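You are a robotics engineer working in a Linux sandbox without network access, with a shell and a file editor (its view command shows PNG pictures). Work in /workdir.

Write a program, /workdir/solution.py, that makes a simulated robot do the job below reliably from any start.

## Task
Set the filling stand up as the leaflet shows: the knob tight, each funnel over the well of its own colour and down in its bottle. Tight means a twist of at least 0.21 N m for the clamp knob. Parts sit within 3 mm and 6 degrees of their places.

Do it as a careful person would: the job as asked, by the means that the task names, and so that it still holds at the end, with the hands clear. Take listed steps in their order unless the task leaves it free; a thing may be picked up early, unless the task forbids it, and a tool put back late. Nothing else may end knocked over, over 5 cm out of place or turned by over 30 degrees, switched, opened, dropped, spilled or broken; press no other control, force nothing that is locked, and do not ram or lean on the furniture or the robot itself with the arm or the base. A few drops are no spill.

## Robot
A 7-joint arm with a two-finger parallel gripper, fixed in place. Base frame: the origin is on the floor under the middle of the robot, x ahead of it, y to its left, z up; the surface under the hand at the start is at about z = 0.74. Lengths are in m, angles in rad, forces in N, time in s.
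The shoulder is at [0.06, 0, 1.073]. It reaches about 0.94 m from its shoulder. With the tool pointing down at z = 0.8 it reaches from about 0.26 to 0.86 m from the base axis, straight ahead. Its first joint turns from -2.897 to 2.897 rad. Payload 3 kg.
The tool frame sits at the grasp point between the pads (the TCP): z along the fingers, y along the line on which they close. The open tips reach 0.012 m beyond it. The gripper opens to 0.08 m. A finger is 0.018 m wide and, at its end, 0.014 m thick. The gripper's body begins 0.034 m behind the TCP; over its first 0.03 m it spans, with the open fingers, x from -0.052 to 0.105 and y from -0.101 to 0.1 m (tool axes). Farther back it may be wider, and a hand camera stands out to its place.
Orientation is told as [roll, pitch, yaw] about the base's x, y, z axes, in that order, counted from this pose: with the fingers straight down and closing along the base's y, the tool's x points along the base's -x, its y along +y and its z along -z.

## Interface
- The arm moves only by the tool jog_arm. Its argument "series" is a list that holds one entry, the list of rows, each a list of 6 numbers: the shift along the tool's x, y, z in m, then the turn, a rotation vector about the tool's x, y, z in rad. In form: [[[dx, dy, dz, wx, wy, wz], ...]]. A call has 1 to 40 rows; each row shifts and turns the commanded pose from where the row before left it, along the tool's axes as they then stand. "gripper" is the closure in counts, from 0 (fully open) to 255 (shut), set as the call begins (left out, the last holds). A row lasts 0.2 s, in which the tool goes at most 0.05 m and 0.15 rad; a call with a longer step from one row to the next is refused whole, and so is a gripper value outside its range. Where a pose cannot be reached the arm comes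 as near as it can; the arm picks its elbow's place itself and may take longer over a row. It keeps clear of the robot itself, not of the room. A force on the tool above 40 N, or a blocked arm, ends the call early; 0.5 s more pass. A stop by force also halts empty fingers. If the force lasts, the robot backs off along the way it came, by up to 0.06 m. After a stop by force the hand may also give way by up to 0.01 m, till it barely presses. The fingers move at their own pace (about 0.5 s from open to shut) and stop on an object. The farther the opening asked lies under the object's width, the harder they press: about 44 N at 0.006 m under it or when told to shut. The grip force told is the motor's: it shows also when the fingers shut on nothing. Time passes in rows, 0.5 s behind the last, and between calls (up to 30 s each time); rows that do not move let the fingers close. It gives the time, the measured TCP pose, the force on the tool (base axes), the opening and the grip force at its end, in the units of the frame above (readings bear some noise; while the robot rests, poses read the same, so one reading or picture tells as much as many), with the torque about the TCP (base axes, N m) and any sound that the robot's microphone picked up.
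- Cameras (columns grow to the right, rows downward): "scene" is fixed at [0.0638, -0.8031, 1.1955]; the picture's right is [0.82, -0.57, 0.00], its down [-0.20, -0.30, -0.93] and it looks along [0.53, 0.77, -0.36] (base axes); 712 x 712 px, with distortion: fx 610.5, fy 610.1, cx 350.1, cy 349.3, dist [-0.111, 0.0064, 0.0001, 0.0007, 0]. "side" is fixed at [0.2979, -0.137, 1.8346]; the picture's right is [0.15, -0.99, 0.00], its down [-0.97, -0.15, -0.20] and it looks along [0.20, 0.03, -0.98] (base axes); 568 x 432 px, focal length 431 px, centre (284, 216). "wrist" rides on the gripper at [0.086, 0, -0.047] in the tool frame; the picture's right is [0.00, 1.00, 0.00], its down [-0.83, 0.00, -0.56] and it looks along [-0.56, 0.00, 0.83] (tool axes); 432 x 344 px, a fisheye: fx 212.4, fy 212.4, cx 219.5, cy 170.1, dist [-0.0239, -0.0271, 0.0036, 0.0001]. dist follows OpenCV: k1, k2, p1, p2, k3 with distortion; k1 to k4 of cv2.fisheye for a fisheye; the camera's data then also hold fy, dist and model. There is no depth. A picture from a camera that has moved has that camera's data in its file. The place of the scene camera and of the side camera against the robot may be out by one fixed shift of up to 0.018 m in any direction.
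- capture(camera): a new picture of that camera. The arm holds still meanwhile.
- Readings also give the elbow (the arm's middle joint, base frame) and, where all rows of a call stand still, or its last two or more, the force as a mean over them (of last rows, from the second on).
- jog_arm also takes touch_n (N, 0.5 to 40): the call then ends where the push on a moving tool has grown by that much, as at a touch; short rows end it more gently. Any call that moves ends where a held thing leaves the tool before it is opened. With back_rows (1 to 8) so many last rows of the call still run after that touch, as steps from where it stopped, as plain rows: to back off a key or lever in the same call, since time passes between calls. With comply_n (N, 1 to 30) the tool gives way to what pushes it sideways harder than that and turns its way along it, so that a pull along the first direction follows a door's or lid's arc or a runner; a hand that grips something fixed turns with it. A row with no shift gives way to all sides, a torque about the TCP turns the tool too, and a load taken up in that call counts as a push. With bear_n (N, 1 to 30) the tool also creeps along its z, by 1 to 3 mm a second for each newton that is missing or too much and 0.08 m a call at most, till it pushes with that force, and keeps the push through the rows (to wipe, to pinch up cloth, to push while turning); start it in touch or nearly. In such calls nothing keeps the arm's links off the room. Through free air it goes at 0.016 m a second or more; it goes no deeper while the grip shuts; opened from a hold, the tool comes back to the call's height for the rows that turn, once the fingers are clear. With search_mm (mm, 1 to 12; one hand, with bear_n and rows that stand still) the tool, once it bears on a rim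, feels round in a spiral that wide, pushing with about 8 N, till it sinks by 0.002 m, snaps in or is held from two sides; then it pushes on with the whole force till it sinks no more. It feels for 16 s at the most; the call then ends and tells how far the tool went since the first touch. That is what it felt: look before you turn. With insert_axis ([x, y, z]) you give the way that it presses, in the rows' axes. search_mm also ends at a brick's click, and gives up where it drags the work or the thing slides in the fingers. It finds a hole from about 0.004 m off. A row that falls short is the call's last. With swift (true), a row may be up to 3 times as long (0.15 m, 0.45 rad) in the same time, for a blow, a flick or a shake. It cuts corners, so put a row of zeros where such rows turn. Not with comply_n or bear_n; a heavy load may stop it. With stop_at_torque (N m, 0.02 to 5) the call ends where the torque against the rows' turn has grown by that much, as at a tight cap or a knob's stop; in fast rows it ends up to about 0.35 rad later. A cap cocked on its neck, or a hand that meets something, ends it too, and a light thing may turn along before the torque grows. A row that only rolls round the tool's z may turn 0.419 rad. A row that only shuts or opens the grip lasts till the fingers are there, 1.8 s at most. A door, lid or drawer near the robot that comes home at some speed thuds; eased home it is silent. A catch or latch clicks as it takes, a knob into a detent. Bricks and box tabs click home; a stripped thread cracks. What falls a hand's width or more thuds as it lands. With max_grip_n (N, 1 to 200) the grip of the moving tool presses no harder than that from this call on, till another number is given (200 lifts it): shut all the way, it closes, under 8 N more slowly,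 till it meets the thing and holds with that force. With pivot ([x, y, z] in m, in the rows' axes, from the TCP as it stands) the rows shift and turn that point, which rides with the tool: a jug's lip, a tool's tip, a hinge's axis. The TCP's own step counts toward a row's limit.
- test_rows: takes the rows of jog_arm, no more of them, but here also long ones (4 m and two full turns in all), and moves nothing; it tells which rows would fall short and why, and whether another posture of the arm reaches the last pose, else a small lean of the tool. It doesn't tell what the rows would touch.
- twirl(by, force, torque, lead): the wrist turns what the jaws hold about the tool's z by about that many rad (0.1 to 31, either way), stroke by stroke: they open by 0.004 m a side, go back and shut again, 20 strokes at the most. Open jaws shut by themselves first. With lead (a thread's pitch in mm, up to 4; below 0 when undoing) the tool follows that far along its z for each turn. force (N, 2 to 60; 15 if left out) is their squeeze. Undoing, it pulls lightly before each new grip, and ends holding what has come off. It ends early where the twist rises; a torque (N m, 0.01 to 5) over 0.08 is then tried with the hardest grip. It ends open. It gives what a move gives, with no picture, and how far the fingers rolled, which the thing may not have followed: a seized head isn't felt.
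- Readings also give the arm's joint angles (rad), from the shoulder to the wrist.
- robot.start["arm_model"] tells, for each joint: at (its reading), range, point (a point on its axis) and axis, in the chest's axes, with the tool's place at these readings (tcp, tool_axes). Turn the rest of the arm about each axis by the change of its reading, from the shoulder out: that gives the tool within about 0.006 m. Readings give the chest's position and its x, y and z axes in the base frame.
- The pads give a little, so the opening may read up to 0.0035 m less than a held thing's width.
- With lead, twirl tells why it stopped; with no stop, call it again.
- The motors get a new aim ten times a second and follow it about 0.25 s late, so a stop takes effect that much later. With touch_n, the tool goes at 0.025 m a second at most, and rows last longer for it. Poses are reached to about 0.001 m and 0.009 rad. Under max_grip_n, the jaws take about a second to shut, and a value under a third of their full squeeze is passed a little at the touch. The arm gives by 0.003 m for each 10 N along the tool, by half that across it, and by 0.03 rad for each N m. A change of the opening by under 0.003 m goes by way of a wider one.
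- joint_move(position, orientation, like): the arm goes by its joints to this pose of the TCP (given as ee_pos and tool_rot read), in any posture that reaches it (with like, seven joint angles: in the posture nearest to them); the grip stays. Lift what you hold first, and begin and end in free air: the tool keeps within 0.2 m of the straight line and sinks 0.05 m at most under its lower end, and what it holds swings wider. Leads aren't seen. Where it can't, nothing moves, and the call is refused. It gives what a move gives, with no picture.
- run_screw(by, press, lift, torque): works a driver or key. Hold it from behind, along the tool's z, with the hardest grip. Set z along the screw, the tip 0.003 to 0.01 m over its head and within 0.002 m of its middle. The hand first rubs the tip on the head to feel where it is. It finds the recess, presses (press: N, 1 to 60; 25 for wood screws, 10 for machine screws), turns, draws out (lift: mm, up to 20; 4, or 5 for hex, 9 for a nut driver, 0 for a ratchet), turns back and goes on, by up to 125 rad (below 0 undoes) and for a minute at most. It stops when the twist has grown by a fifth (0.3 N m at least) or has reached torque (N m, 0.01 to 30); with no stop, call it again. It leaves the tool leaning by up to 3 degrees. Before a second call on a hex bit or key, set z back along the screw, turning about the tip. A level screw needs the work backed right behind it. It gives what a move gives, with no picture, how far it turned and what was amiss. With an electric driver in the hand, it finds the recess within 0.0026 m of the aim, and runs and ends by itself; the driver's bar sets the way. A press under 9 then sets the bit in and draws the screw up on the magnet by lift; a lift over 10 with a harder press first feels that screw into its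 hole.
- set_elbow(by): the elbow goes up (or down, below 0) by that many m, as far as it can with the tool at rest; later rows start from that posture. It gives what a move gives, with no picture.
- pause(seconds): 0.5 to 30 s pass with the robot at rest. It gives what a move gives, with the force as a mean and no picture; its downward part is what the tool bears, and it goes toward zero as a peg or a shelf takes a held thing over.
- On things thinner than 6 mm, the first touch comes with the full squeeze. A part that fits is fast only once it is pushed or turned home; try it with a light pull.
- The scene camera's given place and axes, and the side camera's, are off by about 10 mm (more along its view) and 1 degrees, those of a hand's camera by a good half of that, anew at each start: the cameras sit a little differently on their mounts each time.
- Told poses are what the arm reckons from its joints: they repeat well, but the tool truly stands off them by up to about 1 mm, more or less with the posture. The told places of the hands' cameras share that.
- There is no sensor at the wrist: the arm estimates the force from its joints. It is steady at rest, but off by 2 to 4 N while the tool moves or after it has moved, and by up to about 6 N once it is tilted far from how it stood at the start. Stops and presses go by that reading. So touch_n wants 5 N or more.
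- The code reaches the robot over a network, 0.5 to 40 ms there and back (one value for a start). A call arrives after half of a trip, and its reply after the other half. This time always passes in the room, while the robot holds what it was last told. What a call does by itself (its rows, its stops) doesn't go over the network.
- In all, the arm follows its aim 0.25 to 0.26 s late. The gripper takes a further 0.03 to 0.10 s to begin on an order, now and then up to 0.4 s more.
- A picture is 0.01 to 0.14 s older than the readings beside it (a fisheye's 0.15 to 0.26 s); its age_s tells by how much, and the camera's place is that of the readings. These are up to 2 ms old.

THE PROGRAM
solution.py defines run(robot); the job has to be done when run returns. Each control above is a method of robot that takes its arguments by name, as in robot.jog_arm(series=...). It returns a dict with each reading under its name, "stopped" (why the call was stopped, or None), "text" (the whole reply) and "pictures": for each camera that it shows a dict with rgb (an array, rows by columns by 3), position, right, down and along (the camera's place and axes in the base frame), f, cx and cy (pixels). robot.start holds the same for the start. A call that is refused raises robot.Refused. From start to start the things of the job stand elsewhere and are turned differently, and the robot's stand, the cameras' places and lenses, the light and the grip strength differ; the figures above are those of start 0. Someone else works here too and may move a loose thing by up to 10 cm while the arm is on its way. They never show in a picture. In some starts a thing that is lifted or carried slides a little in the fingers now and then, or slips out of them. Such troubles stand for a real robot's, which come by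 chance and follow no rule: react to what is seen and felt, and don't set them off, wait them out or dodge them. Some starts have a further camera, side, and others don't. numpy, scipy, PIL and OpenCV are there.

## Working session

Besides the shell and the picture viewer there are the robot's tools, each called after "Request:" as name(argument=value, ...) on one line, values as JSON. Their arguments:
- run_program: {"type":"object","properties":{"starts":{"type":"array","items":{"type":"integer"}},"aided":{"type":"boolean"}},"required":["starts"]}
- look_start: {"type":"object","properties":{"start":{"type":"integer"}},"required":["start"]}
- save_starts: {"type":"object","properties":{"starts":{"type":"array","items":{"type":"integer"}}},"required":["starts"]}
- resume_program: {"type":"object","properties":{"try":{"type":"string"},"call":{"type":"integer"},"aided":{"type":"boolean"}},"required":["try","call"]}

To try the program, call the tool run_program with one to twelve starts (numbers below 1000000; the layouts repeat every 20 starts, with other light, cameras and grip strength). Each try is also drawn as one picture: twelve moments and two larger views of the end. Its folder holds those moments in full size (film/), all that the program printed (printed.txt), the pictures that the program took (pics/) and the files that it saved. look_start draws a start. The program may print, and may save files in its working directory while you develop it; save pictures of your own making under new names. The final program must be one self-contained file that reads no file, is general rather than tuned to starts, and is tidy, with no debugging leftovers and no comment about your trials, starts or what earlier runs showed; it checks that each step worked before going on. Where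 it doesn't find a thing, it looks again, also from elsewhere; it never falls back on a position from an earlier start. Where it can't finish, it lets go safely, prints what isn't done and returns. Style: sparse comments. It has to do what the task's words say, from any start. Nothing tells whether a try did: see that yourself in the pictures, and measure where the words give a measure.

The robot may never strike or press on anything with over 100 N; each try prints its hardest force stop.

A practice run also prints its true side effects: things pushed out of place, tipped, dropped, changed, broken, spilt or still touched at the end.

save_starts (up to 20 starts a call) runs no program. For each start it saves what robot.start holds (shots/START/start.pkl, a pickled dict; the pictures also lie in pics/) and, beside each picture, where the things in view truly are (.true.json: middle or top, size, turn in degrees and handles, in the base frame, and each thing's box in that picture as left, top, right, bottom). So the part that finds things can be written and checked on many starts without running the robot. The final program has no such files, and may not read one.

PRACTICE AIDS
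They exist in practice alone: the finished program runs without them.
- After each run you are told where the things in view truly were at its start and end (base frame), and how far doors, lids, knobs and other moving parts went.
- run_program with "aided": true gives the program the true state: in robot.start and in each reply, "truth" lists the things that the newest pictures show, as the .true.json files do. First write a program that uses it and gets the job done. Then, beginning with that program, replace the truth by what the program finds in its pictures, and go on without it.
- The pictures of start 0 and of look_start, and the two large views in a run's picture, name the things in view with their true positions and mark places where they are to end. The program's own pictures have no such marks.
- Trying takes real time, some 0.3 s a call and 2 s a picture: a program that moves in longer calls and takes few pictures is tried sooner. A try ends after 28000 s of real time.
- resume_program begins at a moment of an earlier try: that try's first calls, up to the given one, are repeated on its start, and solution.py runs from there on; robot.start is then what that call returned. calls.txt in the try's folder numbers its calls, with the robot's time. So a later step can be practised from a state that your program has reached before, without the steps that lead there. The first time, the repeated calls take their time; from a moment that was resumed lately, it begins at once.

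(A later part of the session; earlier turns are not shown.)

```bash
cd /workdir && ls && wc -l src/*.py && cat mk.sh final.sh && cat src/m_job.py
```

```text
bak
calls.py
dev.py
e1.py
e10.py
e11.py
e12.py
e2.py
e3.py
e4.py
e5.py
e6.py
e7.py
e8.py
e9.py
ed.py
fake.py
final.sh
lint.py
mk.sh
nt.sh
pics
replay.py
run1.py
run2.py
run3.py
run4.py
runs
same.py
sheet.py
shots
solution.py
src
start0
t1.py
t10.py
t11.py
t12.py
t13.py
t14.py
t15.py
t16.py
t17.py
t18.py
t19.py
t2.py
t20.py
t21.py
t22.py
t23.py
t24.py
t25.py
t26.py
t27.py
t28.py
t29.py
t3.py
t30.py
t31.py
t32.py
t33.py
t34.py
t35.py
t36.py
t37.py
t38.py
t39.py
t4.py
t40.py
t41.py
t42.py
t43.py
t44.py
t45.py
t46.py
t47.py
t48.py
t49.py
t5.py
t50.py
t51.py
t52.py
t53.py
t54.py
t55.py
t56.py
t57.py
t58.py
t59.py
t6.py
t60.py
t61.py
t62.py
t63.py
t64.py
t65.py
t66.py
t67.py
t68.py
t69.py
t7.py
t70.py
t71.py
t72.py
t73.py
t74.py
t75.py
t76.py
t77.py
t78.py
t8.py
t9.py
v
   144 src/a_base.py
    59 src/b_view.py
   183 src/c_shape.py
    46 src/d_models.py
   223 src/e_fit.py
    64 src/f_calib.py
    55 src/g_scan.py
   264 src/h_find.py
    60 src/i_scene.py
   380 src/j_plan.py
    98 src/k_arm.py
   257 src/l_look.py
   308 src/m_job.py
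    38 src/x_collect.py
    54 src/y_dev.py
  2233 total
#!/bin/sh
cd /workdir; cat src/[a-w]_*.py src/y_dev.py > solution.py; python3 -c "import ast;ast.parse(open('solution.py').read())"; wc -l solution.py
#!/bin/sh
cd /workdir; cat src/[a-w]_*.py | grep -v '^ *note(' > solution.py; python3 -c "import ast;ast.parse(open('solution.py').read())"; wc -l solution.py


# For each part: its foot's height over the stand's once it is set in, and how far above that it can first catch.
SEATS = {"bottle": (PLATE, 0.018), "bridge": (0.187, 0.024), "knob": (0.2047, 0.0065),
         "funnel": (0.143, 0.0545), "cup": (0.2052, 0.021)}
KNOB_HOME, PITCH, TIGHT = 0.197, 1.0, 0.28
GLASS_GRIP, GRIP, HARD_GRIP = 19, 30, 34


class Job(Lookout):
    def __init__(self, robot):
        super().__init__(robot)
        self.stance, self.shied, self.unsettled = None, None, False

    def withdraw(self):
        """Leaves the place of the last pick or release the way that the hand came."""
        if self.stance is not None and self.stance.entered:
            risen, self.stance.entered = self.arm.pose[2, 3] - self.stance.tool[2, 3], False
            stops = [shifted(self.stance.tool, s) for s in self.stance.way if s[2] > risen]
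            if stops and not self.arm.slide(*stops, step=0.005, touch_n=20):
                raise Mishap("the hand caught on something on its way out")

    def approach(self, part, stance, views):
        """Brings the open fingers round the part, correcting by sight on the way."""
        arm, others, (lift, away) = self.arm, self.others(part, 0.12), stance.way
        self.travel(stance.q)
        arm.open(stance.opening)
        self.stance, stance.entered = stance, True
        ways = leeway(part, 0.001, 0.01 * (part.pose[2, 2] < 0.9999 or part.name == "bridge"))
        for shifts in ([lift + 0.25 * (away - lift)], [lift, 0 * lift]):
            views = views[-3:] + [self.look()]
            canvases = [v.fresh() for v in views]
            body = refine(part, canvases, ways, others, (1.5, 1.0, 0.8))
            newest = support(body, canvases[-1:], others)
            note("approach", body, newest, shown(body, canvases[-1:], others), gap(body.pose, part.pose))
            if newest < 0.4 * body.score and (self.shied is None or norm(self.shied - part.middle) > 0.005):
                self.shied = part.middle
                raise Mishap(f"the {part.name} seems to have moved")
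            part.pose, stance.tool = body.pose, body.pose @ stance.grasp
            if not arm.slide(*(shifted(stance.tool, s) for s in shifts), step=0.005, touch_n=9):
                raise Mishap(f"the hand met something on its way to the {part.name}")

    def pick(self, part, stance, views):
        arm = self.arm
        self.approach(part, stance, views)
        note("at grasp", (arm.pose[:3, 3] - stance.tool[:3, 3]) * 1000, gap(arm.pose, stance.tool))
        arm.shut(GLASS_GRIP if part.shape.clear else GRIP)
        note("width", arm.opening)
        if not -0.007 < arm.opening - stance.width < 0.003:
            raise Mishap(f"the fingers missed the {part.name}")
        grip = centred(part, inv(arm.pose) @ part.pose)
        if not arm.slide(shifted(stance.tool, stance.way[0]), step=0.004, touch_n=12):
            raise Mishap(f"the {part.name} didn't come up")
        self.held, self.grip, self.felt = part, grip, None
        self.withdraw()

    def secure(self):
        """Whether the pads would still have hold of the part after a further small slide."""
        pad = np.stack(np.meshgrid(np.linspace(-0.008, 0.008, 5), [0], np.linspace(-0.008, 0.011, 11)), -1)
        pad = apply(self.arm.pose, pad.reshape(-1, 3) + [0, self.arm.opening / 2, 0])
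        return self.held.sdf(pad + 0.006 * UP).min() < 0.001

    def hover(self, goal):
        """Carries the part to above the goal, and sees how it then sits in the fingers."""
        stances = self.planner.placing(self.held, goal, inv(self.grip), self.stance.width)
        if not stances and np.less(gap(inv(self.grip), self.stance.grasp), (0.005, 0.1)).all():
            stances = self.planner.placing(self.held, goal, self.stance.grasp, self.stance.width)
        if not stances:
            raise Mishap(f"the {self.held.name} can't be placed as it is held")
        self.stance = min(stances, key=lambda s: s.cost + 0.03 * norm(s.q - self.arm.q))
        self.travel(self.stance.q)
        self.stance.entered = True
        return self.look_held()

    def look_held(self, proof=0.05):
        view = self.look()
        self.fit_held(view, proof)
        return view

    def aim(self, pose):
        """Sets the stance's tool pose so that the part, as it is now held, gets to the pose."""
        now = self.stance.tool @ self.grip
        turn = turn_between(now[:3, 2], pose[:3, 2]) @ now[:3, :3]
        if self.held.name == "bridge":
            turn = max((pose[:3, :3] @ rot_z(a) for a in (0, np.pi)), key=lambda R: np.trace(R.T @ turn))
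        self.stance.tool = frame(turn, pose[:3, 3]) @ inv(self.grip)
        return self.stance.tool

    def let_go(self):
        self.stance.tool = self.arm.pose
        self.held.pose, self.held = self.arm.pose @ self.grip, None
        self.arm.open(self.stance.opening)
        self.withdraw()

    def put_down(self, goal):
        self.hover(goal)
        tool = self.aim(self.stance.pose)
        self.arm.slide(shifted(tool, self.stance.way[0]), touch_n=9)
        self.arm.slide(shifted(tool, -0.02 * UP), step=0.0015, touch_n=6)
        note("put down", self.held.at(self.arm.pose @ self.grip), self.arm.state["stopped"])
        self.let_go()

    def goal(self, part, seat):
        return Goal(self.stand.pose @ seat, SEATS[part.name][1] + 0.045, [self.stand, *self.fitted])

    def insert(self, part, seat):
        arm, entry = self.arm, SEATS[part.name][1]
        self.unsettled = True
        if self.fit_stand([self.hover(self.goal(part, seat))], 0.002) < 0.28:
            self.stance.entered = False
            raise Mishap("the stand seems to have moved")

        def short():
            return arm.pose[2, 3] - self.stance.tool[2, 3]

        for proof, width in ((0.05, 4), (-0.03, 5), (0.02, 8)):
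            arm.slide(shifted(self.aim(self.stand.pose @ seat), (entry + 0.014) * UP), step=0.005, touch_n=9)
            self.fit_stand([self.look_held(proof)], 0.001)
            tool = self.aim(self.stand.pose @ seat)
            arm.slide(shifted(tool, (entry + 0.01) * UP), step=0.002, touch_n=9)
            note("over", part.at(arm.pose @ self.grip), (arm.pose[:3, 3] - tool[:3, 3]) * 1000)
            touched = not arm.slide(shifted(tool, -0.012 * UP), step=0.002, touch_n=7)
            note("down", short(), arm.state["wrist_force"], arm.state["stopped"])
            slack = 0.011 if part.name == "bottle" else 0.003
            for _ in range(2):
                if touched and slack < short() < (0.015 if part.name == "funnel" else entry + 0.01):
                    arm.jog([arm.STILL] * 3, bear_n=8, search_mm=width, insert_axis=(-arm.pose[2, :3]).tolist())
                    note("search", short(), arm.state["stopped"])
            if touched and short() < slack:
                self.let_go()
                self.unsettled, self.felt, part.pose = False, part, self.stand.pose @ seat
                return
        raise Mishap(f"the {part.name} doesn't go in")

    def carry(self, part, seats, views):
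        """Takes the part to one of the seats or, where that is out of the hand's range, to a better place."""
        goals = [self.goal(part, seat) for seat in seats]
        cost, stance, goal = self.planner.transfer(part, part.pose, goals)
        if cost > 3:
            cost, stance, goal = min((cost - 1, stance, goal), self.planner.staging(part, goals), key=lambda p: p[0])
        if stance is None:
            raise Lost(f"the {part.name} can't be grasped")
        note("plan", cost, goal.rise, np.degrees(np.arccos(-stance.tool[2, 2].clip(-1, 1))), stance.grasp[:3, 3] * 1000)
        self.pick(part, stance, views)
        gripped = self.grip
        self.look_held()
        if goal not in goals:
            self.put_down(goal)
        elif gap(gripped, self.grip)[0] < 0.003 or self.secure():
            self.insert(part, seats[goals.index(goal)])
        else:
            raise Mishap(f"the {part.name} has slid to the edge of the pads")

    def recover(self):
        """Gets the hand clear, and empty."""
        part = self.held
        dropped = part is not None and self.arm.opening < 0.005
        if dropped:
            self.held = None
            part.pose = shifted(resting(part.shape, 0), np.r_[(self.arm.pose @ self.grip)[:2, 3], TABLE_LEVEL])
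        if dropped or self.held is None and self.stance is not None and self.stance.entered:
            self.arm.open(self.stance.opening)
        self.withdraw()
        if self.held is not None:
            for grasp in (inv(self.grip), self.stance.grasp):
                rest = self.planner.rest_for(part, grasp, self.stance.width)
                if rest is not None:
                    self.grip = centred(part, inv(grasp))
                    return self.put_down(rest)
            raise Lost(f"there is no place for the {part.name}")

    def sits(self, part, seat):
        off = inv(self.stand.pose @ seat) @ part.pose
        lowest = KNOB_HOME - seat[2, 3] if part.name == "knob" else 0
        slack = 0.008 if part.shape.clear else 0.003
        note("sits", part.name, off[:3, 3] * 1000, np.degrees(np.arccos(off[2, 2].clip(-1, 1)))) if norm(off[:3, 3]) < 0.04 else None
        plumb = off[2, 2] > np.cos(0.12 if part.name == "knob" else 0.07)
        return plumb and norm(off[:2, 3]) < 0.004 and lowest - slack - 0.001 < off[2, 3] < slack

    def install(self, part, seats):
        """Gets the part into one of the seats, and sees that it is there."""
        for _ in range(12):
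            try:
                self.recover()
                views = self.locate(part)
                if self.unsettled:
                    self.unsettled = False
                    self.look_over()
                seat = next((s for s in seats if self.sits(part, s)), None)
                if seat is None:
                    self.carry(part, seats, views)
                    continue
                if part.name == "knob":
                    self.tighten(part)
                if part.shape.clear:
                    part.pose = shifted(part.pose, UP * ((self.stand.pose @ seat)[2, 3] - part.pose[2, 3]))
                self.fitted.append(part)
                return
            except Mishap as why:
                print(f"Trying again: {why}")
        raise Lost(f"the {part.name} isn't in place")

    def wind(self):
        """Turns the knob on till the pads ride over its corners, and tells the twist that it bore."""
        arm, idle, twists, narrowest = self.arm, [], [], np.inf
        arm.open(0.05)
        for _ in range(6):
            arm.do("pause", seconds=0.5)
            idle.append(arm.state["torque"][2])
        arm.shut(HARD_GRIP)
        for count in range(30):
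            narrowest = min(narrowest, arm.opening)
            arm.jog([[0, 0, 0, 0, 0, 0.06]])
            twists.append(arm.state["torque"][2] - np.mean(idle))
            note("wind", twists[-1], arm.opening, arm.q[6])
            if count >= 3 and (arm.opening >= narrowest + 0.001 or np.mean(twists[-3:]) >= 3 * TIGHT):
                break
        arm.open(0.05)
        return np.convolve(twists, np.ones(3) / 3, "valid").max()

    def tighten(self, knob):
        arm = self.arm
        top = (self.stand.pose[:3, 3] + knob.pose[:3, 3]) / 2 * [1, 1, 0] + UP * (knob.pose[2, 3] + 0.015)
        tools = frame(rot_z(np.radians(np.arange(0, 360, 10))) @ TOOL_DOWN, top)
        q, ok = self.planner.postures(shifted(tools, 0.05 * UP))
        k = np.argmin(np.where(ok, np.abs(q[:, 6] + 1.4), np.inf))
        self.travel(q[k])
        arm.open(0.05)
        self.stance = Stance(0, knob.pose, tools[k], [0.02 * UP, 0.06 * UP], q[k], 0.031, 0.05)
        self.stance.entered = True
        if not arm.slide(tools[k], step=0.005, touch_n=9):
            raise Mishap("the hand met something on its way to the knob")
        arm.slide(tools[k])
        for _ in range(4):
            stopped = arm.do("twirl", by=31, force=15, torque=0.3, lead=PITCH)
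            note("twirl", stopped, arm.state.get("fingers rolled"), arm.pose[2, 3], arm.q[6])
            if stopped:
                break
        home = self.stand.pose[2, 3] + KNOB_HOME
        arm.slide(shifted(tools[k], UP * (home + 0.014 - top[2])))
        twist = self.wind()
        self.withdraw()
        knob.pose = shifted(knob.pose, UP * (home - knob.pose[2, 3]))
        self.locate(knob)
        if twist < TIGHT or knob.pose[2, 3] > home + 0.0025:
            raise Mishap("the knob isn't tight yet")
        print(f"The knob is down and bears a twist of {twist:.2f} N m.")

    def step(self, name):
        seats = [frame(None, (x, 0, SEATS[name][0])) for x in ((-WELL_X, WELL_X) if WANTED[name] == 2 else (0,))]
        parts = sorted(self.scene.named(name), key=lambda b: round(b.pose[2, 2], 1))
        while len(parts) < len(seats):
            # A part that hasn't been seen yet has no score and no place, and is searched for in its turn.
            colour = (-parts[0].tint if parts else 1) if name == "funnel" else 0
            parts.append(Body(name, KINDS[name].shape, frame(None, -UP), 0.0, colour))
            self.scene.bodies.append(parts[-1])
        waiting = [p for p in parts if p not in self.fitted]
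        while waiting:
            part = waiting.pop(0)
            taken = [inv(self.stand.pose) @ p.pose for p in parts if p in self.fitted]
            free = [s for s in seats if all(gap(s, t)[0] > WELL_X for t in taken)]
            try:
                self.install(part, [seats[int(part.tint > 0)]] if name == "funnel" else free)
            except Lost as why:
                if part is not parts[0] or not waiting:
                    raise
                print(f"Taking the other {name} first: {why}")
                waiting.append(part)

    def undone(self):
        return [name for name in SEATS if sum(p.name == name for p in self.fitted) < WANTED[name]]

    def give_up(self):
        """Puts down what the hand holds, at worst straight below, and takes the hand away."""
        arm = self.arm
            self.recover()
        with contextlib.suppress(Mishap):
            if self.held is not None:
                arm.slide(shifted(arm.pose, UP * (TABLE_LEVEL - arm.pose[2, 3])), step=0.005, touch_n=7)
                arm.open()
            arm.slide(shifted(arm.pose, 0.06 * UP), touch_n=9)

    def run(self):
        for _ in range(3):
            with contextlib.suppress(Mishap):
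                self.survey()
                break
        if self.stand is None:
            raise Lost("the stand wasn't found")
        for _ in range(4):
            try:
                for name in self.undone():
                    self.step(name)
                return
            except Setback as why:
                print(f"Going back: {why}")
        raise Lost("the bottles don't stay in their wells")


def run(robot):
    job = Job(robot)
    try:
        job.run()
        print("The stand is set up.")
    except Exception as why:
        print(f"Stopped: {why}. Not done:", ", ".join(job.undone()))
        job.give_up()
```

```bash
cd /workdir && cat src/l_look.py src/k_arm.py t78.py src/y_dev.py
```

```text
WANTED = {"stand": 1, "tube board": 1, "bridge": 1, "ring board": 1, "funnel": 2, "cup": 2, "knob": 1, "bottle": 2}
# Survey views: bearing from the workplace, reach, height, pitch and yaw of the hand.
SWEEPS = ([(a, 0.48, 1.10, 0.25, 0) for a in (-0.76, -0.38, 0, 0.38, 0.76)] +
          [(a, 0.69, 1.07, 0.2, 0) for a in (0.7, 0.35, 0, -0.35, -0.7)] +
          [(a, 0.66, 1.08, 0, 1.7) for a in (-0.6, -0.05)] + [(a, 0.66, 1.08, 0, -1.7) for a in (0.6, 0.05)],
          [(a, 0.73, 1.07, 0.15, 1.1) for a in (-1, -0.55, -0.1, 0.35)] +
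          [(a, 0.73, 1.07, 0.15, -1.1) for a in (1, 0.55, 0.1, -0.35)] +
          [(a, 0.5, 1.07, 0.1, -2.2) for a in (-0.8, -0.25, 0.25, 0.8)])


def merged(base, riders):
    """The body together with the opaque ones of the riders."""
    pieces = list(base.shape.parts)
    for body in riders:
        for piece in map(copy.copy, () if body.shape.clear else body.shape.parts):
            piece.pose = inv(base.pose) @ body.pose @ piece.pose
            pieces.append(piece)
    return Body(base.name, Shape(*pieces), base.pose)


def on_table(body):
    return body.at(shifted(body.pose, UP * (TABLE_LEVEL - body.pose[2, 3])))


def slid(part, canvases, proof):
    """The held part's pose in the tool's frame, if each picture favours another than the supposed one by `proof`."""
    part, y = Body(part.name, HELD_BOTTLE if part.shape.clear else part.shape, part.pose), np.array([0, 1.0, 0])
    ways = np.vstack([freedom((0.001, 0.0002, 0.001)), 0.012 * np.r_[np.cross(y, part.middle), y]])
    kept = search(part, canvases, 0.4 * ways, tries=80, rounds=2)
    fits = [fit(part, canvases, wide * ways, tries=300, rounds=5) for wide in (1.5, 5)]
    if max(b.score for b in fits) < KINDS[part.name].sure + 0.1:
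        swung = [part.at(frame(rot(a * y)) @ part.pose) for a in (-0.8, -0.6, -0.4, -0.2, 0.2, 0.4, 0.6, 0.8)]
        fits += [fit(b, canvases, 5 * ways, tries=300, rounds=5) for b in swung]
    body = max(fits, key=lambda b: b.score - (5 if part.shape.clear else 15) * min(norm(b.middle - part.middle), 0.016))
    gain = min(support(body, [v]) - support(kept, [v]) for v in canvases)
    note("held", part.name, support(kept, canvases), body.score, gain, (body.middle - part.middle) * 1000, gap(body.pose, part.pose))
    proven = gain > proof + 0.03 * part.shape.clear and body.score > KINDS[part.name].sure
    return centred(part, body.pose) if proven else None


class Lookout:
    """Knows where things are, and moves the camera to keep that knowledge fresh."""

    def __init__(self, robot):
        self.arm, self.scene, self.planner, self.stand = Arm(robot), None, None, None
        self.held, self.grip, self.felt, self.fitted = None, None, None, []
        scene = View(robot.start["pictures"]["scene"])
        aim = scene.on_level(scene.c, TABLE_LEVEL + 0.11) - self.arm.kin.shoulder
        self.bearing = np.arctan2(aim[1], aim[0])

    def load(self):
        hand = hand_balls(self.arm.opening)
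        return hand if self.held is None else np.vstack([hand, part_balls(self.held.shape, self.grip)])

    def travel(self, q):
        route = self.planner.route(self.arm.q, q, self.load(), [self.held])
        if route is None:
            raise Mishap("no free way")
        for posture in route:
            self.arm.swing(posture)

    def look(self):
        view = self.arm.look()
        if self.held is not None:
            self.held.pose = self.arm.pose @ self.grip
            view.hand = merged(view.hand, [self.held])
        return view

    def others(self, body, distance=np.inf):
        return [b for b in self.scene.near(body, distance) if b is not self.held]

    def sweep(self, stations):
        views, planner = [], self.planner or Planner(self.arm.kin, None)
        for bearing, reach, height, pitch, yaw in stations:
            turn = rot_z(self.bearing + bearing)
            tool = frame(turn @ rot_y(pitch) @ rot_z(yaw) @ TOOL_DOWN,
                         self.arm.kin.shoulder * [1, 1, 0] + turn @ [reach, 0, height])
            q, ok = planner.postures(tool[None])
            if ok[0] and (self.planner is None or self.planner.gap(q, self.load())[0] > 0.02):
                (self.arm.swing if self.planner is None else self.travel)(q[0])
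                views.append(self.look())
        return views

    def survey(self):
        self.arm.slide(shifted(self.arm.pose, UP * max(0.01, 1.1 - self.arm.pose[2, 3])), gripper=0)
        views = []
        for stations in SWEEPS:
            views += self.sweep(stations)
            if self.scene is None:
                self.furnish(views)
            if self.stand is None and self.scene is not None and self.gather(views, ["stand"]):
                self.stand = self.scene.named("stand")[0]
                self.tune([(on_table(self.stand), views)])
            if self.stand is not None and self.gather(views, WANTED):
                break
        if self.stand is None:
            raise Mishap("the stand wasn't found")
        note("survey", *self.scene.bodies[2:])
        before, close = on_table(self.stand), self.locate_stand()
        self.tune([(before, views), (on_table(self.stand), close)])

    def furnish(self, views):
        """Calibrates the camera, and sets the scene up with the leaflet and the table."""
        self.arm.mount, cloud = calibrate(views)
        for v in views:
            v.remount(self.arm.mount)
        leaflet = find_leaflet(cloud)
        if leaflet is not None:
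            leaflet = fit(leaflet, views, freedom((0.015, 0.002, 0), (0, 0, 0.005), leaflet.pose[:3, :3]))
            table = find_table(Finder(views, [leaflet]).canvases, leaflet)
            self.scene = Scene(table, self.arm.kin.shoulder)
            self.scene.bodies += [leaflet, Body("prop", PROP, leaflet.pose)]
            self.planner = Planner(self.arm.kin, self.scene)

    def tune(self, sightings):
        self.arm.mount = trim(self.arm.mount, sightings)
        self.stand.pose = sightings[-1][0].pose
        note("mount", self.arm.mount[:3, 3] * 1000, self.stand)

    def gather(self, views, names):
        """Adds the things of these kinds that the scene still lacks; true if then none is missing."""
        finder = Finder(views, self.others(self.scene.table), self.scene.table)
        for name in names:
            lacking = WANTED[name] - len(self.scene.named(name))
            if lacking:
                self.scene.bodies += finder.find(name, spread_over(self.scene.table, 0.094, 0.1), lacking)
        return all(len(self.scene.named(name)) == WANTED[name] for name in names)

    def inspect(self, body, distance, count):
        camera = self.arm.told_camera @ self.arm.mount
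        views = []
        for q in self.planner.outlooks(body, distance, count, camera, self.arm.q, self.load()):
            self.travel(q)
            views.append(self.look())
        return views

    def move(self, body, pose):
        for rider in self.fitted if body is self.stand else ():
            rider.pose = pose @ np.linalg.solve(body.pose, rider.pose)
        body.pose = pose

    def find_again(self, body, views, distance):
        """Finds a thing that is no longer at its place, within that distance of it."""
        centres = spread_over(self.scene.table, 0.094, 0.08)
        centres = centres[norm(centres[:, :2] - body.middle[:2]) < distance]
        known = [b for b in self.others(body) if body is not self.stand or b not in self.fitted]
        finder = Finder(views, known, self.scene.table)
        found = [b for b in finder.find(body.name, centres, 1 + bool(body.tint)) if b.tint * body.tint >= 0]
        note("find again", body.name, distance, *found)
        if found:
            self.move(body, found[0].pose)
        return bool(found)

    def hunt(self, body):
        """Yields each time that the thing may be where the scene has it, searching ever wider in between."""
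        if body.score:
            yield
            below = body.at(frame(None, np.r_[body.middle[:2], TABLE_LEVEL] - body.shape.middle * [1, 1, 0]))
            if self.find_again(body, self.inspect(below, 0.33, 4), 0.22):
                yield
        views = []
        for stations in SWEEPS:
            views += self.sweep(stations)
            if self.find_again(body, views, np.inf):
                yield

    def recheck(self, target, views):
        """Follows up the things around the target that these views should show, but don't."""
        for body in self.others(target, 0.2):
            if body.name not in KINDS or body in self.fitted:
                continue
            if body is self.stand and self.fit_stand(views, 0.002) > KINDS["stand"].least:
                continue
            near, others = facing(views, body.middle, 3), self.others(body, 0.15)
            if near and shown(body, near, others) > 0.6:
                score = refine(body, near, leeway(body, 0.002, 0.02), others, (2.5, 1.5, 1.0)).score
                note("recheck", body.name, score) if score < KINDS[body.name].least else None
                if score < 0.55 * KINDS[body.name].least:
                    self.find_again(body, views, 0.18)

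    def confirm(self, part, views):
        """Fits the part in close views; false if it isn't there."""
        best = Finder(views, table=self.scene.table).pin(part, self.others(part, 0.12), part is self.felt)
        note("confirm", best, gap(best.pose, part.pose))
        felt = part is self.felt and norm(best.middle - part.middle) < 0.008
        if best.score < KINDS[part.name].sure * (0.4 if felt else 1) or best.tint * part.tint < 0:
            return False
        part.pose, part.score = best.pose, best.score
        return True

    def locate(self, part):
        """Pins the part down in close views, and gives those."""
        for _ in self.hunt(part):
            views = self.inspect(part, 0.19 + 0.3 * part.shape.reach, 3)
            if views:
                self.recheck(part, views)
                if self.confirm(part, views):
                    return views
        raise Lost(f"the {part.name} wasn't found")

    def fit_stand(self, views, shift):
        """Fits the stand in the views and gives its score there, or NaN if it is all but hidden."""
        others = [b for b in self.others(self.stand, 0.1) if b not in self.fitted]
        body = merged(self.stand, self.fitted)
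        if shown(body, views, others) < 0.2:
            return np.nan
        body = fit(body, views, freedom((shift, shift, 0.0003), (0, 0, 6 * shift)), others, tries=160, rounds=3)
        note("stand", body, gap(body.pose, self.stand.pose))
        if body.score > KINDS["stand"].least:
            self.move(self.stand, body.pose)
        return body.score

    def locate_stand(self):
        for _ in self.hunt(self.stand):
            views = self.inspect(self.stand, 0.28, 3)
            if self.fit_stand(views, 0.003) > KINDS["stand"].least:
                return views
        raise Lost("the stand wasn't found")

    def look_over(self):
        """Sees that the stand is still at its place, and that no bottle has been knocked out of its well."""
        views = [v.fresh() for v in self.locate_stand()]
        for bottle in [b for b in self.fitted if b.shape.clear]:
            others = self.others(bottle, 0.12)
            score = refine(bottle, views, leeway(bottle, 0.001, 0), others, (1.5, 1.0, 0.8)).score
            note("over", bottle, score, shown(bottle, views, others))
            if score < 0.11 and shown(bottle, views, others) > 0.25:
                self.fitted.remove(bottle)
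                self.felt = bottle
                raise Setback("a bottle no longer shows in its well")

    def in_hand(self, view):
        """The picture in the tool's frame, without the edges of the things behind the held part."""
        canvas = view.fresh(self.arm.hand())
        for body in self.others(self.held, 0.25):
            canvas.wipe(body, [self.held])
        canvas.pose = self.arm.told_camera @ self.arm.mount
        canvas.eye, canvas.hand = canvas.pose[:3, 3], canvas.hand.at(np.eye(4))
        return canvas

    def fit_held(self, view, proof):
        """Follows a part that has slid or swung between the pads, if a second picture bears that out."""
        arm, canvases = self.arm, [self.in_hand(view)]
        if slid(self.held.at(self.grip), canvases, proof) is None:
            return
        tool = arm.pose
        arm.slide(shifted(tool, 0.025 * UP), touch_n=9)
        canvases.append(self.in_hand(self.look()))
        arm.slide(tool, touch_n=9)
        grip = slid(self.held.at(self.grip), canvases, proof)
        if grip is not None:
            # Glass doesn't show how far it has slid along its axis; that is left to touch.
            along = (inv(grip) - inv(self.grip))[2, 3] * self.held.shape.clear
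            self.grip = grip @ frame(None, along * UP)
        self.held.pose = arm.pose @ self.grip


class Mishap(Exception):
    """A step went wrong in a way that another try may mend."""


class Refusal(Mishap):
    """The robot wouldn't run a call."""


class Setback(Exception):
    """An earlier step has come undone."""


class Lost(Exception):
    """The job can't be finished."""


class Arm:
    STILL = [0.0] * 6

    def __init__(self, robot):
        self.robot, self.state, self.kin, self.mount = robot, robot.start, Kinematics(robot.start), np.eye(4)
        self.told_camera = inv(self.pose) @ View(robot.start["pictures"]["wrist"]).told
        self.span = None

    @property
    def pose(self):
        return frame(Rotation.from_euler("xyz", self.state["tool_rot"]).as_matrix() @ TOOL_DOWN, self.state["ee_pos"])

    @property
    def q(self):
        return np.array(self.state["joint angles"])

    @property
    def opening(self):
        return self.state["gripper_width"]

    def do(self, control, **args):
        """Runs one control and tells why it was stopped, if it was; watches over the grip meanwhile."""
        try:
            self.state = getattr(self.robot, control)(**args)
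        except self.robot.Refused as why:
            raise Refusal(f"{control} was refused: {why}") from why
        stopped = self.state["stopped"]
        if self.span and (self.opening < self.span - 0.0045 or "left the tool" in str(stopped)):
            self.span = None
            self.do("pause", seconds=1)
            self.span = self.opening
            raise Mishap("the part has slipped")
        return stopped

    def jog(self, rows, **args):
        return self.do("jog_arm", series=[rows], **args)

    def slide(self, *goals, step=0.02, **args):
        """Goes straight from goal to goal; true if it got to the last unhindered."""
        poses = [self.pose]
        for goal in goals:
            far, turn = gap(poses[-1], goal)
            poses += list(blend(poses[-1], goal, np.linspace(0, 1, int(max(far / step, turn / 0.08)) + 2)[1:]))
        steps = inv(np.array(poses[:-1])) @ poses[1:]
        rows = np.c_[steps[:, :3, 3], rotvec(steps[:, :3, :3])].tolist()
        return not any(self.jog(rows[i:i + 40], **args) for i in range(0, len(rows), 40))

    def swing(self, goal):
        """Goes by the joints, in legs short enough to stay on the straight way between the postures."""
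        start = self.q
        legs = int(np.max(np.abs(goal - start) / [0.7, 0.6, 0.7, 0.7, 1.0, 1.0, 2.0])) + 1
        for q in np.linspace(start, goal, legs + 1)[1:]:
            T = self.kin.fk(q)
            angles = Rotation.from_matrix(T[:3, :3] @ TOOL_DOWN).as_euler("xyz")
            try:
                self.do("joint_move", position=T[:3, 3].tolist(), orientation=angles.tolist(), like=q.tolist())
            except Refusal:
                self.slide(*self.kin.fk(np.linspace(self.q, q, 6)[1:]))
            if self.state["stopped"]:
                raise Mishap(f"a move was stopped ({self.state['stopped']})")

    def open(self, opening=0.08):
        self.span = None
        self.jog([self.STILL], gripper=int(255 * max(0.0, 1 - opening / 0.08)))

    def shut(self, force):
        """Closes gently till the pads touch, and only then squeezes."""
        before = np.inf
        while self.opening < before - 0.001:
            before = self.opening
            self.jog([self.STILL], gripper=255, max_grip_n=6)
        self.jog([self.STILL], gripper=255, max_grip_n=force)
        self.span = self.opening

    def hand(self):
        return Body("hand", hand_shape(self.opening), self.pose)

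    def look(self):
        self.do("pause", seconds=0.5)
        return Picture(self.robot.capture(camera="wrist")["pictures"]["wrist"], self.mount, self.hand())
from dev import *
import re
# bottle scores in views of the stand, from logged runs: (run, call of state, picture numbers)
for run,n,ks in (('030_start152',549,(553,558,563)),('030_start152',549,(566,569,573,579)),('030_start152',549,(506,510,514))):
    job=restore(run,n); D=runlog(run); V=D['V']; job.held=None
    views=[v.fresh() for v in pics([V[k] for k in ks],job.arm.mount)]
    for b in [b for b in job.fitted if b.shape.clear]:
        o=job.others(b,0.12); print(run,ks,round(refine(b,views,leeway(b,0.001,0),o,(1.5,1.0,0.8)).score,2),round(shown(b,views,o),2))
job=restore('030_start152',549)
for name,h,lean in (('funnel',67,0),('funnel',77.8,45),('cup',33.6,0),('knob',16.5,0),('knob',23,15),('bridge',5,0),('bottle',150,0)):
    part=job.scene.named(name)[0]; job.held=part; row=[]
    w=dict(funnel=0.0555,cup=0.053,knob=0.030,bridge=0.051,bottle=0.0245)[name]
    tool=frame(rot_y(np.radians(lean))@TOOL_DOWN,(0.5,0,1+h/1000))
    job.arm.state=dict(job.arm.state,ee_pos=tool[:3,3],tool_rot=Rotation.from_matrix(tool[:3,:3]@TOOL_DOWN).as_euler('xyz'),gripper_width=w)
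    for s in range(0,22,2):
        part.pose=frame(None,(0.5,0,1-s/1000)); row.append(int(job.secure()))
    print(name,h,lean,row)


import pickle, time, traceback, resource
LOG=[]; TRUTH={}; CUR=[]; NOTES=open('notes.txt','w')
def _fmt(x):
    if isinstance(x,Body):
        s='%s %.2f'%(x.name,x.score)
        T=[t for t in CUR+list(TRUTH.values()) if x.name.split()[-1] in t['name'].split()[-1]]
        tilt=np.degrees(np.arccos(np.clip(x.pose[2,2],-1,1)))
        mid=x.middle if x.name!='stand' else x.pose[:3,3]+0.1055*UP
        if T:
            t=min(T,key=lambda t:norm(np.array(t['centre'])-mid))
            s+=' err%s t%.1f/%d'%(np.round((mid-t['centre'])*1000,1).tolist(),tilt,t['tilt'])
            if x.name in('stand','bridge'): s+=' y%.1f'%wrap(np.degrees(np.arctan2(x.pose[1,0],x.pose[0,0]))-t['yaw'],180)
        else: s+=' at%s t%.1f'%(np.round(mid,3).tolist(),tilt)
        return s+';'
    if isinstance(x,(float,np.floating)): return '%.4g'%x
    if isinstance(x,tuple): return '(%.1fmm %.1fdeg)'%(x[0]*1000,np.degrees(x[1]))
    if isinstance(x,np.ndarray): return str(np.round(x,2).tolist())
    return str(x)[:70]
def note(*a): print('%d'%len(LOG),*map(_fmt,a),file=NOTES,flush=True)
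class Spy:
    def __init__(s,robot): s.robot=robot; s.start=robot.start; s.Refused=robot.Refused; s.see(robot.start)
    def see(s,r):
        if r.get('truth') and r.get('pictures'):
            CUR[:]=r['truth']
            for t in r['truth']:
                same=[k for k in TRUTH if k[0]==t['name'] and norm(np.array(TRUTH[k]['centre'])-t['centre'])<0.03]
                TRUTH[same[0] if same else (t['name'],len(TRUTH))]=t
    def __getattr__(s,name):
        def call(**kw):
            try: r=getattr(s.robot,name)(**kw)
            except s.Refused as e: LOG.append((name,kw,str(e))); raise
            s.see(r); k={a:b for a,b in r.items() if a!='pictures'}
            k['pictures']={c:dict(p,rgb=cv2.imencode('.png',np.asarray(p['rgb']))[1]) for c,p in (r.get('pictures') or {}).items()}
            LOG.append((name,kw,k))
            new=[a for a in r if a not in KEYS and not a.startswith(('joints allow','stopped in','taken'))]
            if new: note('KEYS',*[f'{a}={r[a]}' for a in new])
            return r
        return call
KEYS={'t','ee_pos','tool_rot','wrist_force','torque','gripper_width','finger_force','joint angles','elbow','mean force','stopped','text','pictures','truth','chest position','chest axes','fingers rolled','strokes','stops so far'}
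JOBS=[]; _init=Job.__init__
def _i(s,r): JOBS.append(s); _init(s,r)
Job.__init__=_i
_run=run; _print=print
def print(*a,**k):
    _print(*a,**k)
    if 'file' not in k: _print(len(LOG),'PRINT',*a,file=NOTES,flush=True)
def run(robot):
    try: _run(Spy(robot))
    except Exception: print(traceback.format_exc()[-900:])
    finally:
        print('cpu %.0f calls %d t %.0f'%(time.process_time(),len(LOG),max([l[2].get('t',0) for l in LOG if isinstance(l[2],dict)]+[0])))
        if type(robot).__name__!='R': pickle.dump(dict(start=robot.start,log=LOG,mount=JOBS[0].arm.mount),open('log.pkl','wb'))
```

```bash
cd /workdir && export OMP_NUM_THREADS=1 OPENBLAS_NUM_THREADS=1 && sed -i 's/return self.held.sdf(pad + 0.006 \* UP).min() < 0.001/return self.held.sdf(pad + 0.008 * UP).min() < 0.001/' src/m_job.py && ./mk.sh && python3 t78.py && cp -r src bak/src_v11
```

```text
2195 solution.py
030_start152 (553, 558, 563) 0.33 0.56
030_start152 (553, 558, 563) 0.01 0.54
030_start152 (566, 569, 573, 579) 0.28 0.51
030_start152 (566, 569, 573, 579) 0.01 0.46
030_start152 (506, 510, 514) 0.21 0.4
030_start152 (506, 510, 514) 0.31 0.31
funnel 67 0 [1, 1, 1, 1, 1, 1, 1, 1, 1, 0, 0]
funnel 77.8 45 [1, 1, 1, 1, 1, 0, 0, 0, 0, 0, 0]
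cup 33.6 0 [1, 1, 0, 0, 0, 0, 0, 0, 0, 0, 0]
knob 16.5 0 [1, 1, 1, 0, 0, 0, 0, 0, 0, 0, 0]
knob 23 15 [1, 0, 0, 0, 0, 0, 0, 0, 0, 0, 0]
bridge 5 0 [1, 1, 1, 1, 1, 0, 0, 0, 0, 0, 0]
bottle 150 0 [1, 1, 1, 1, 0, 0, 0, 0, 0, 0, 0]
```

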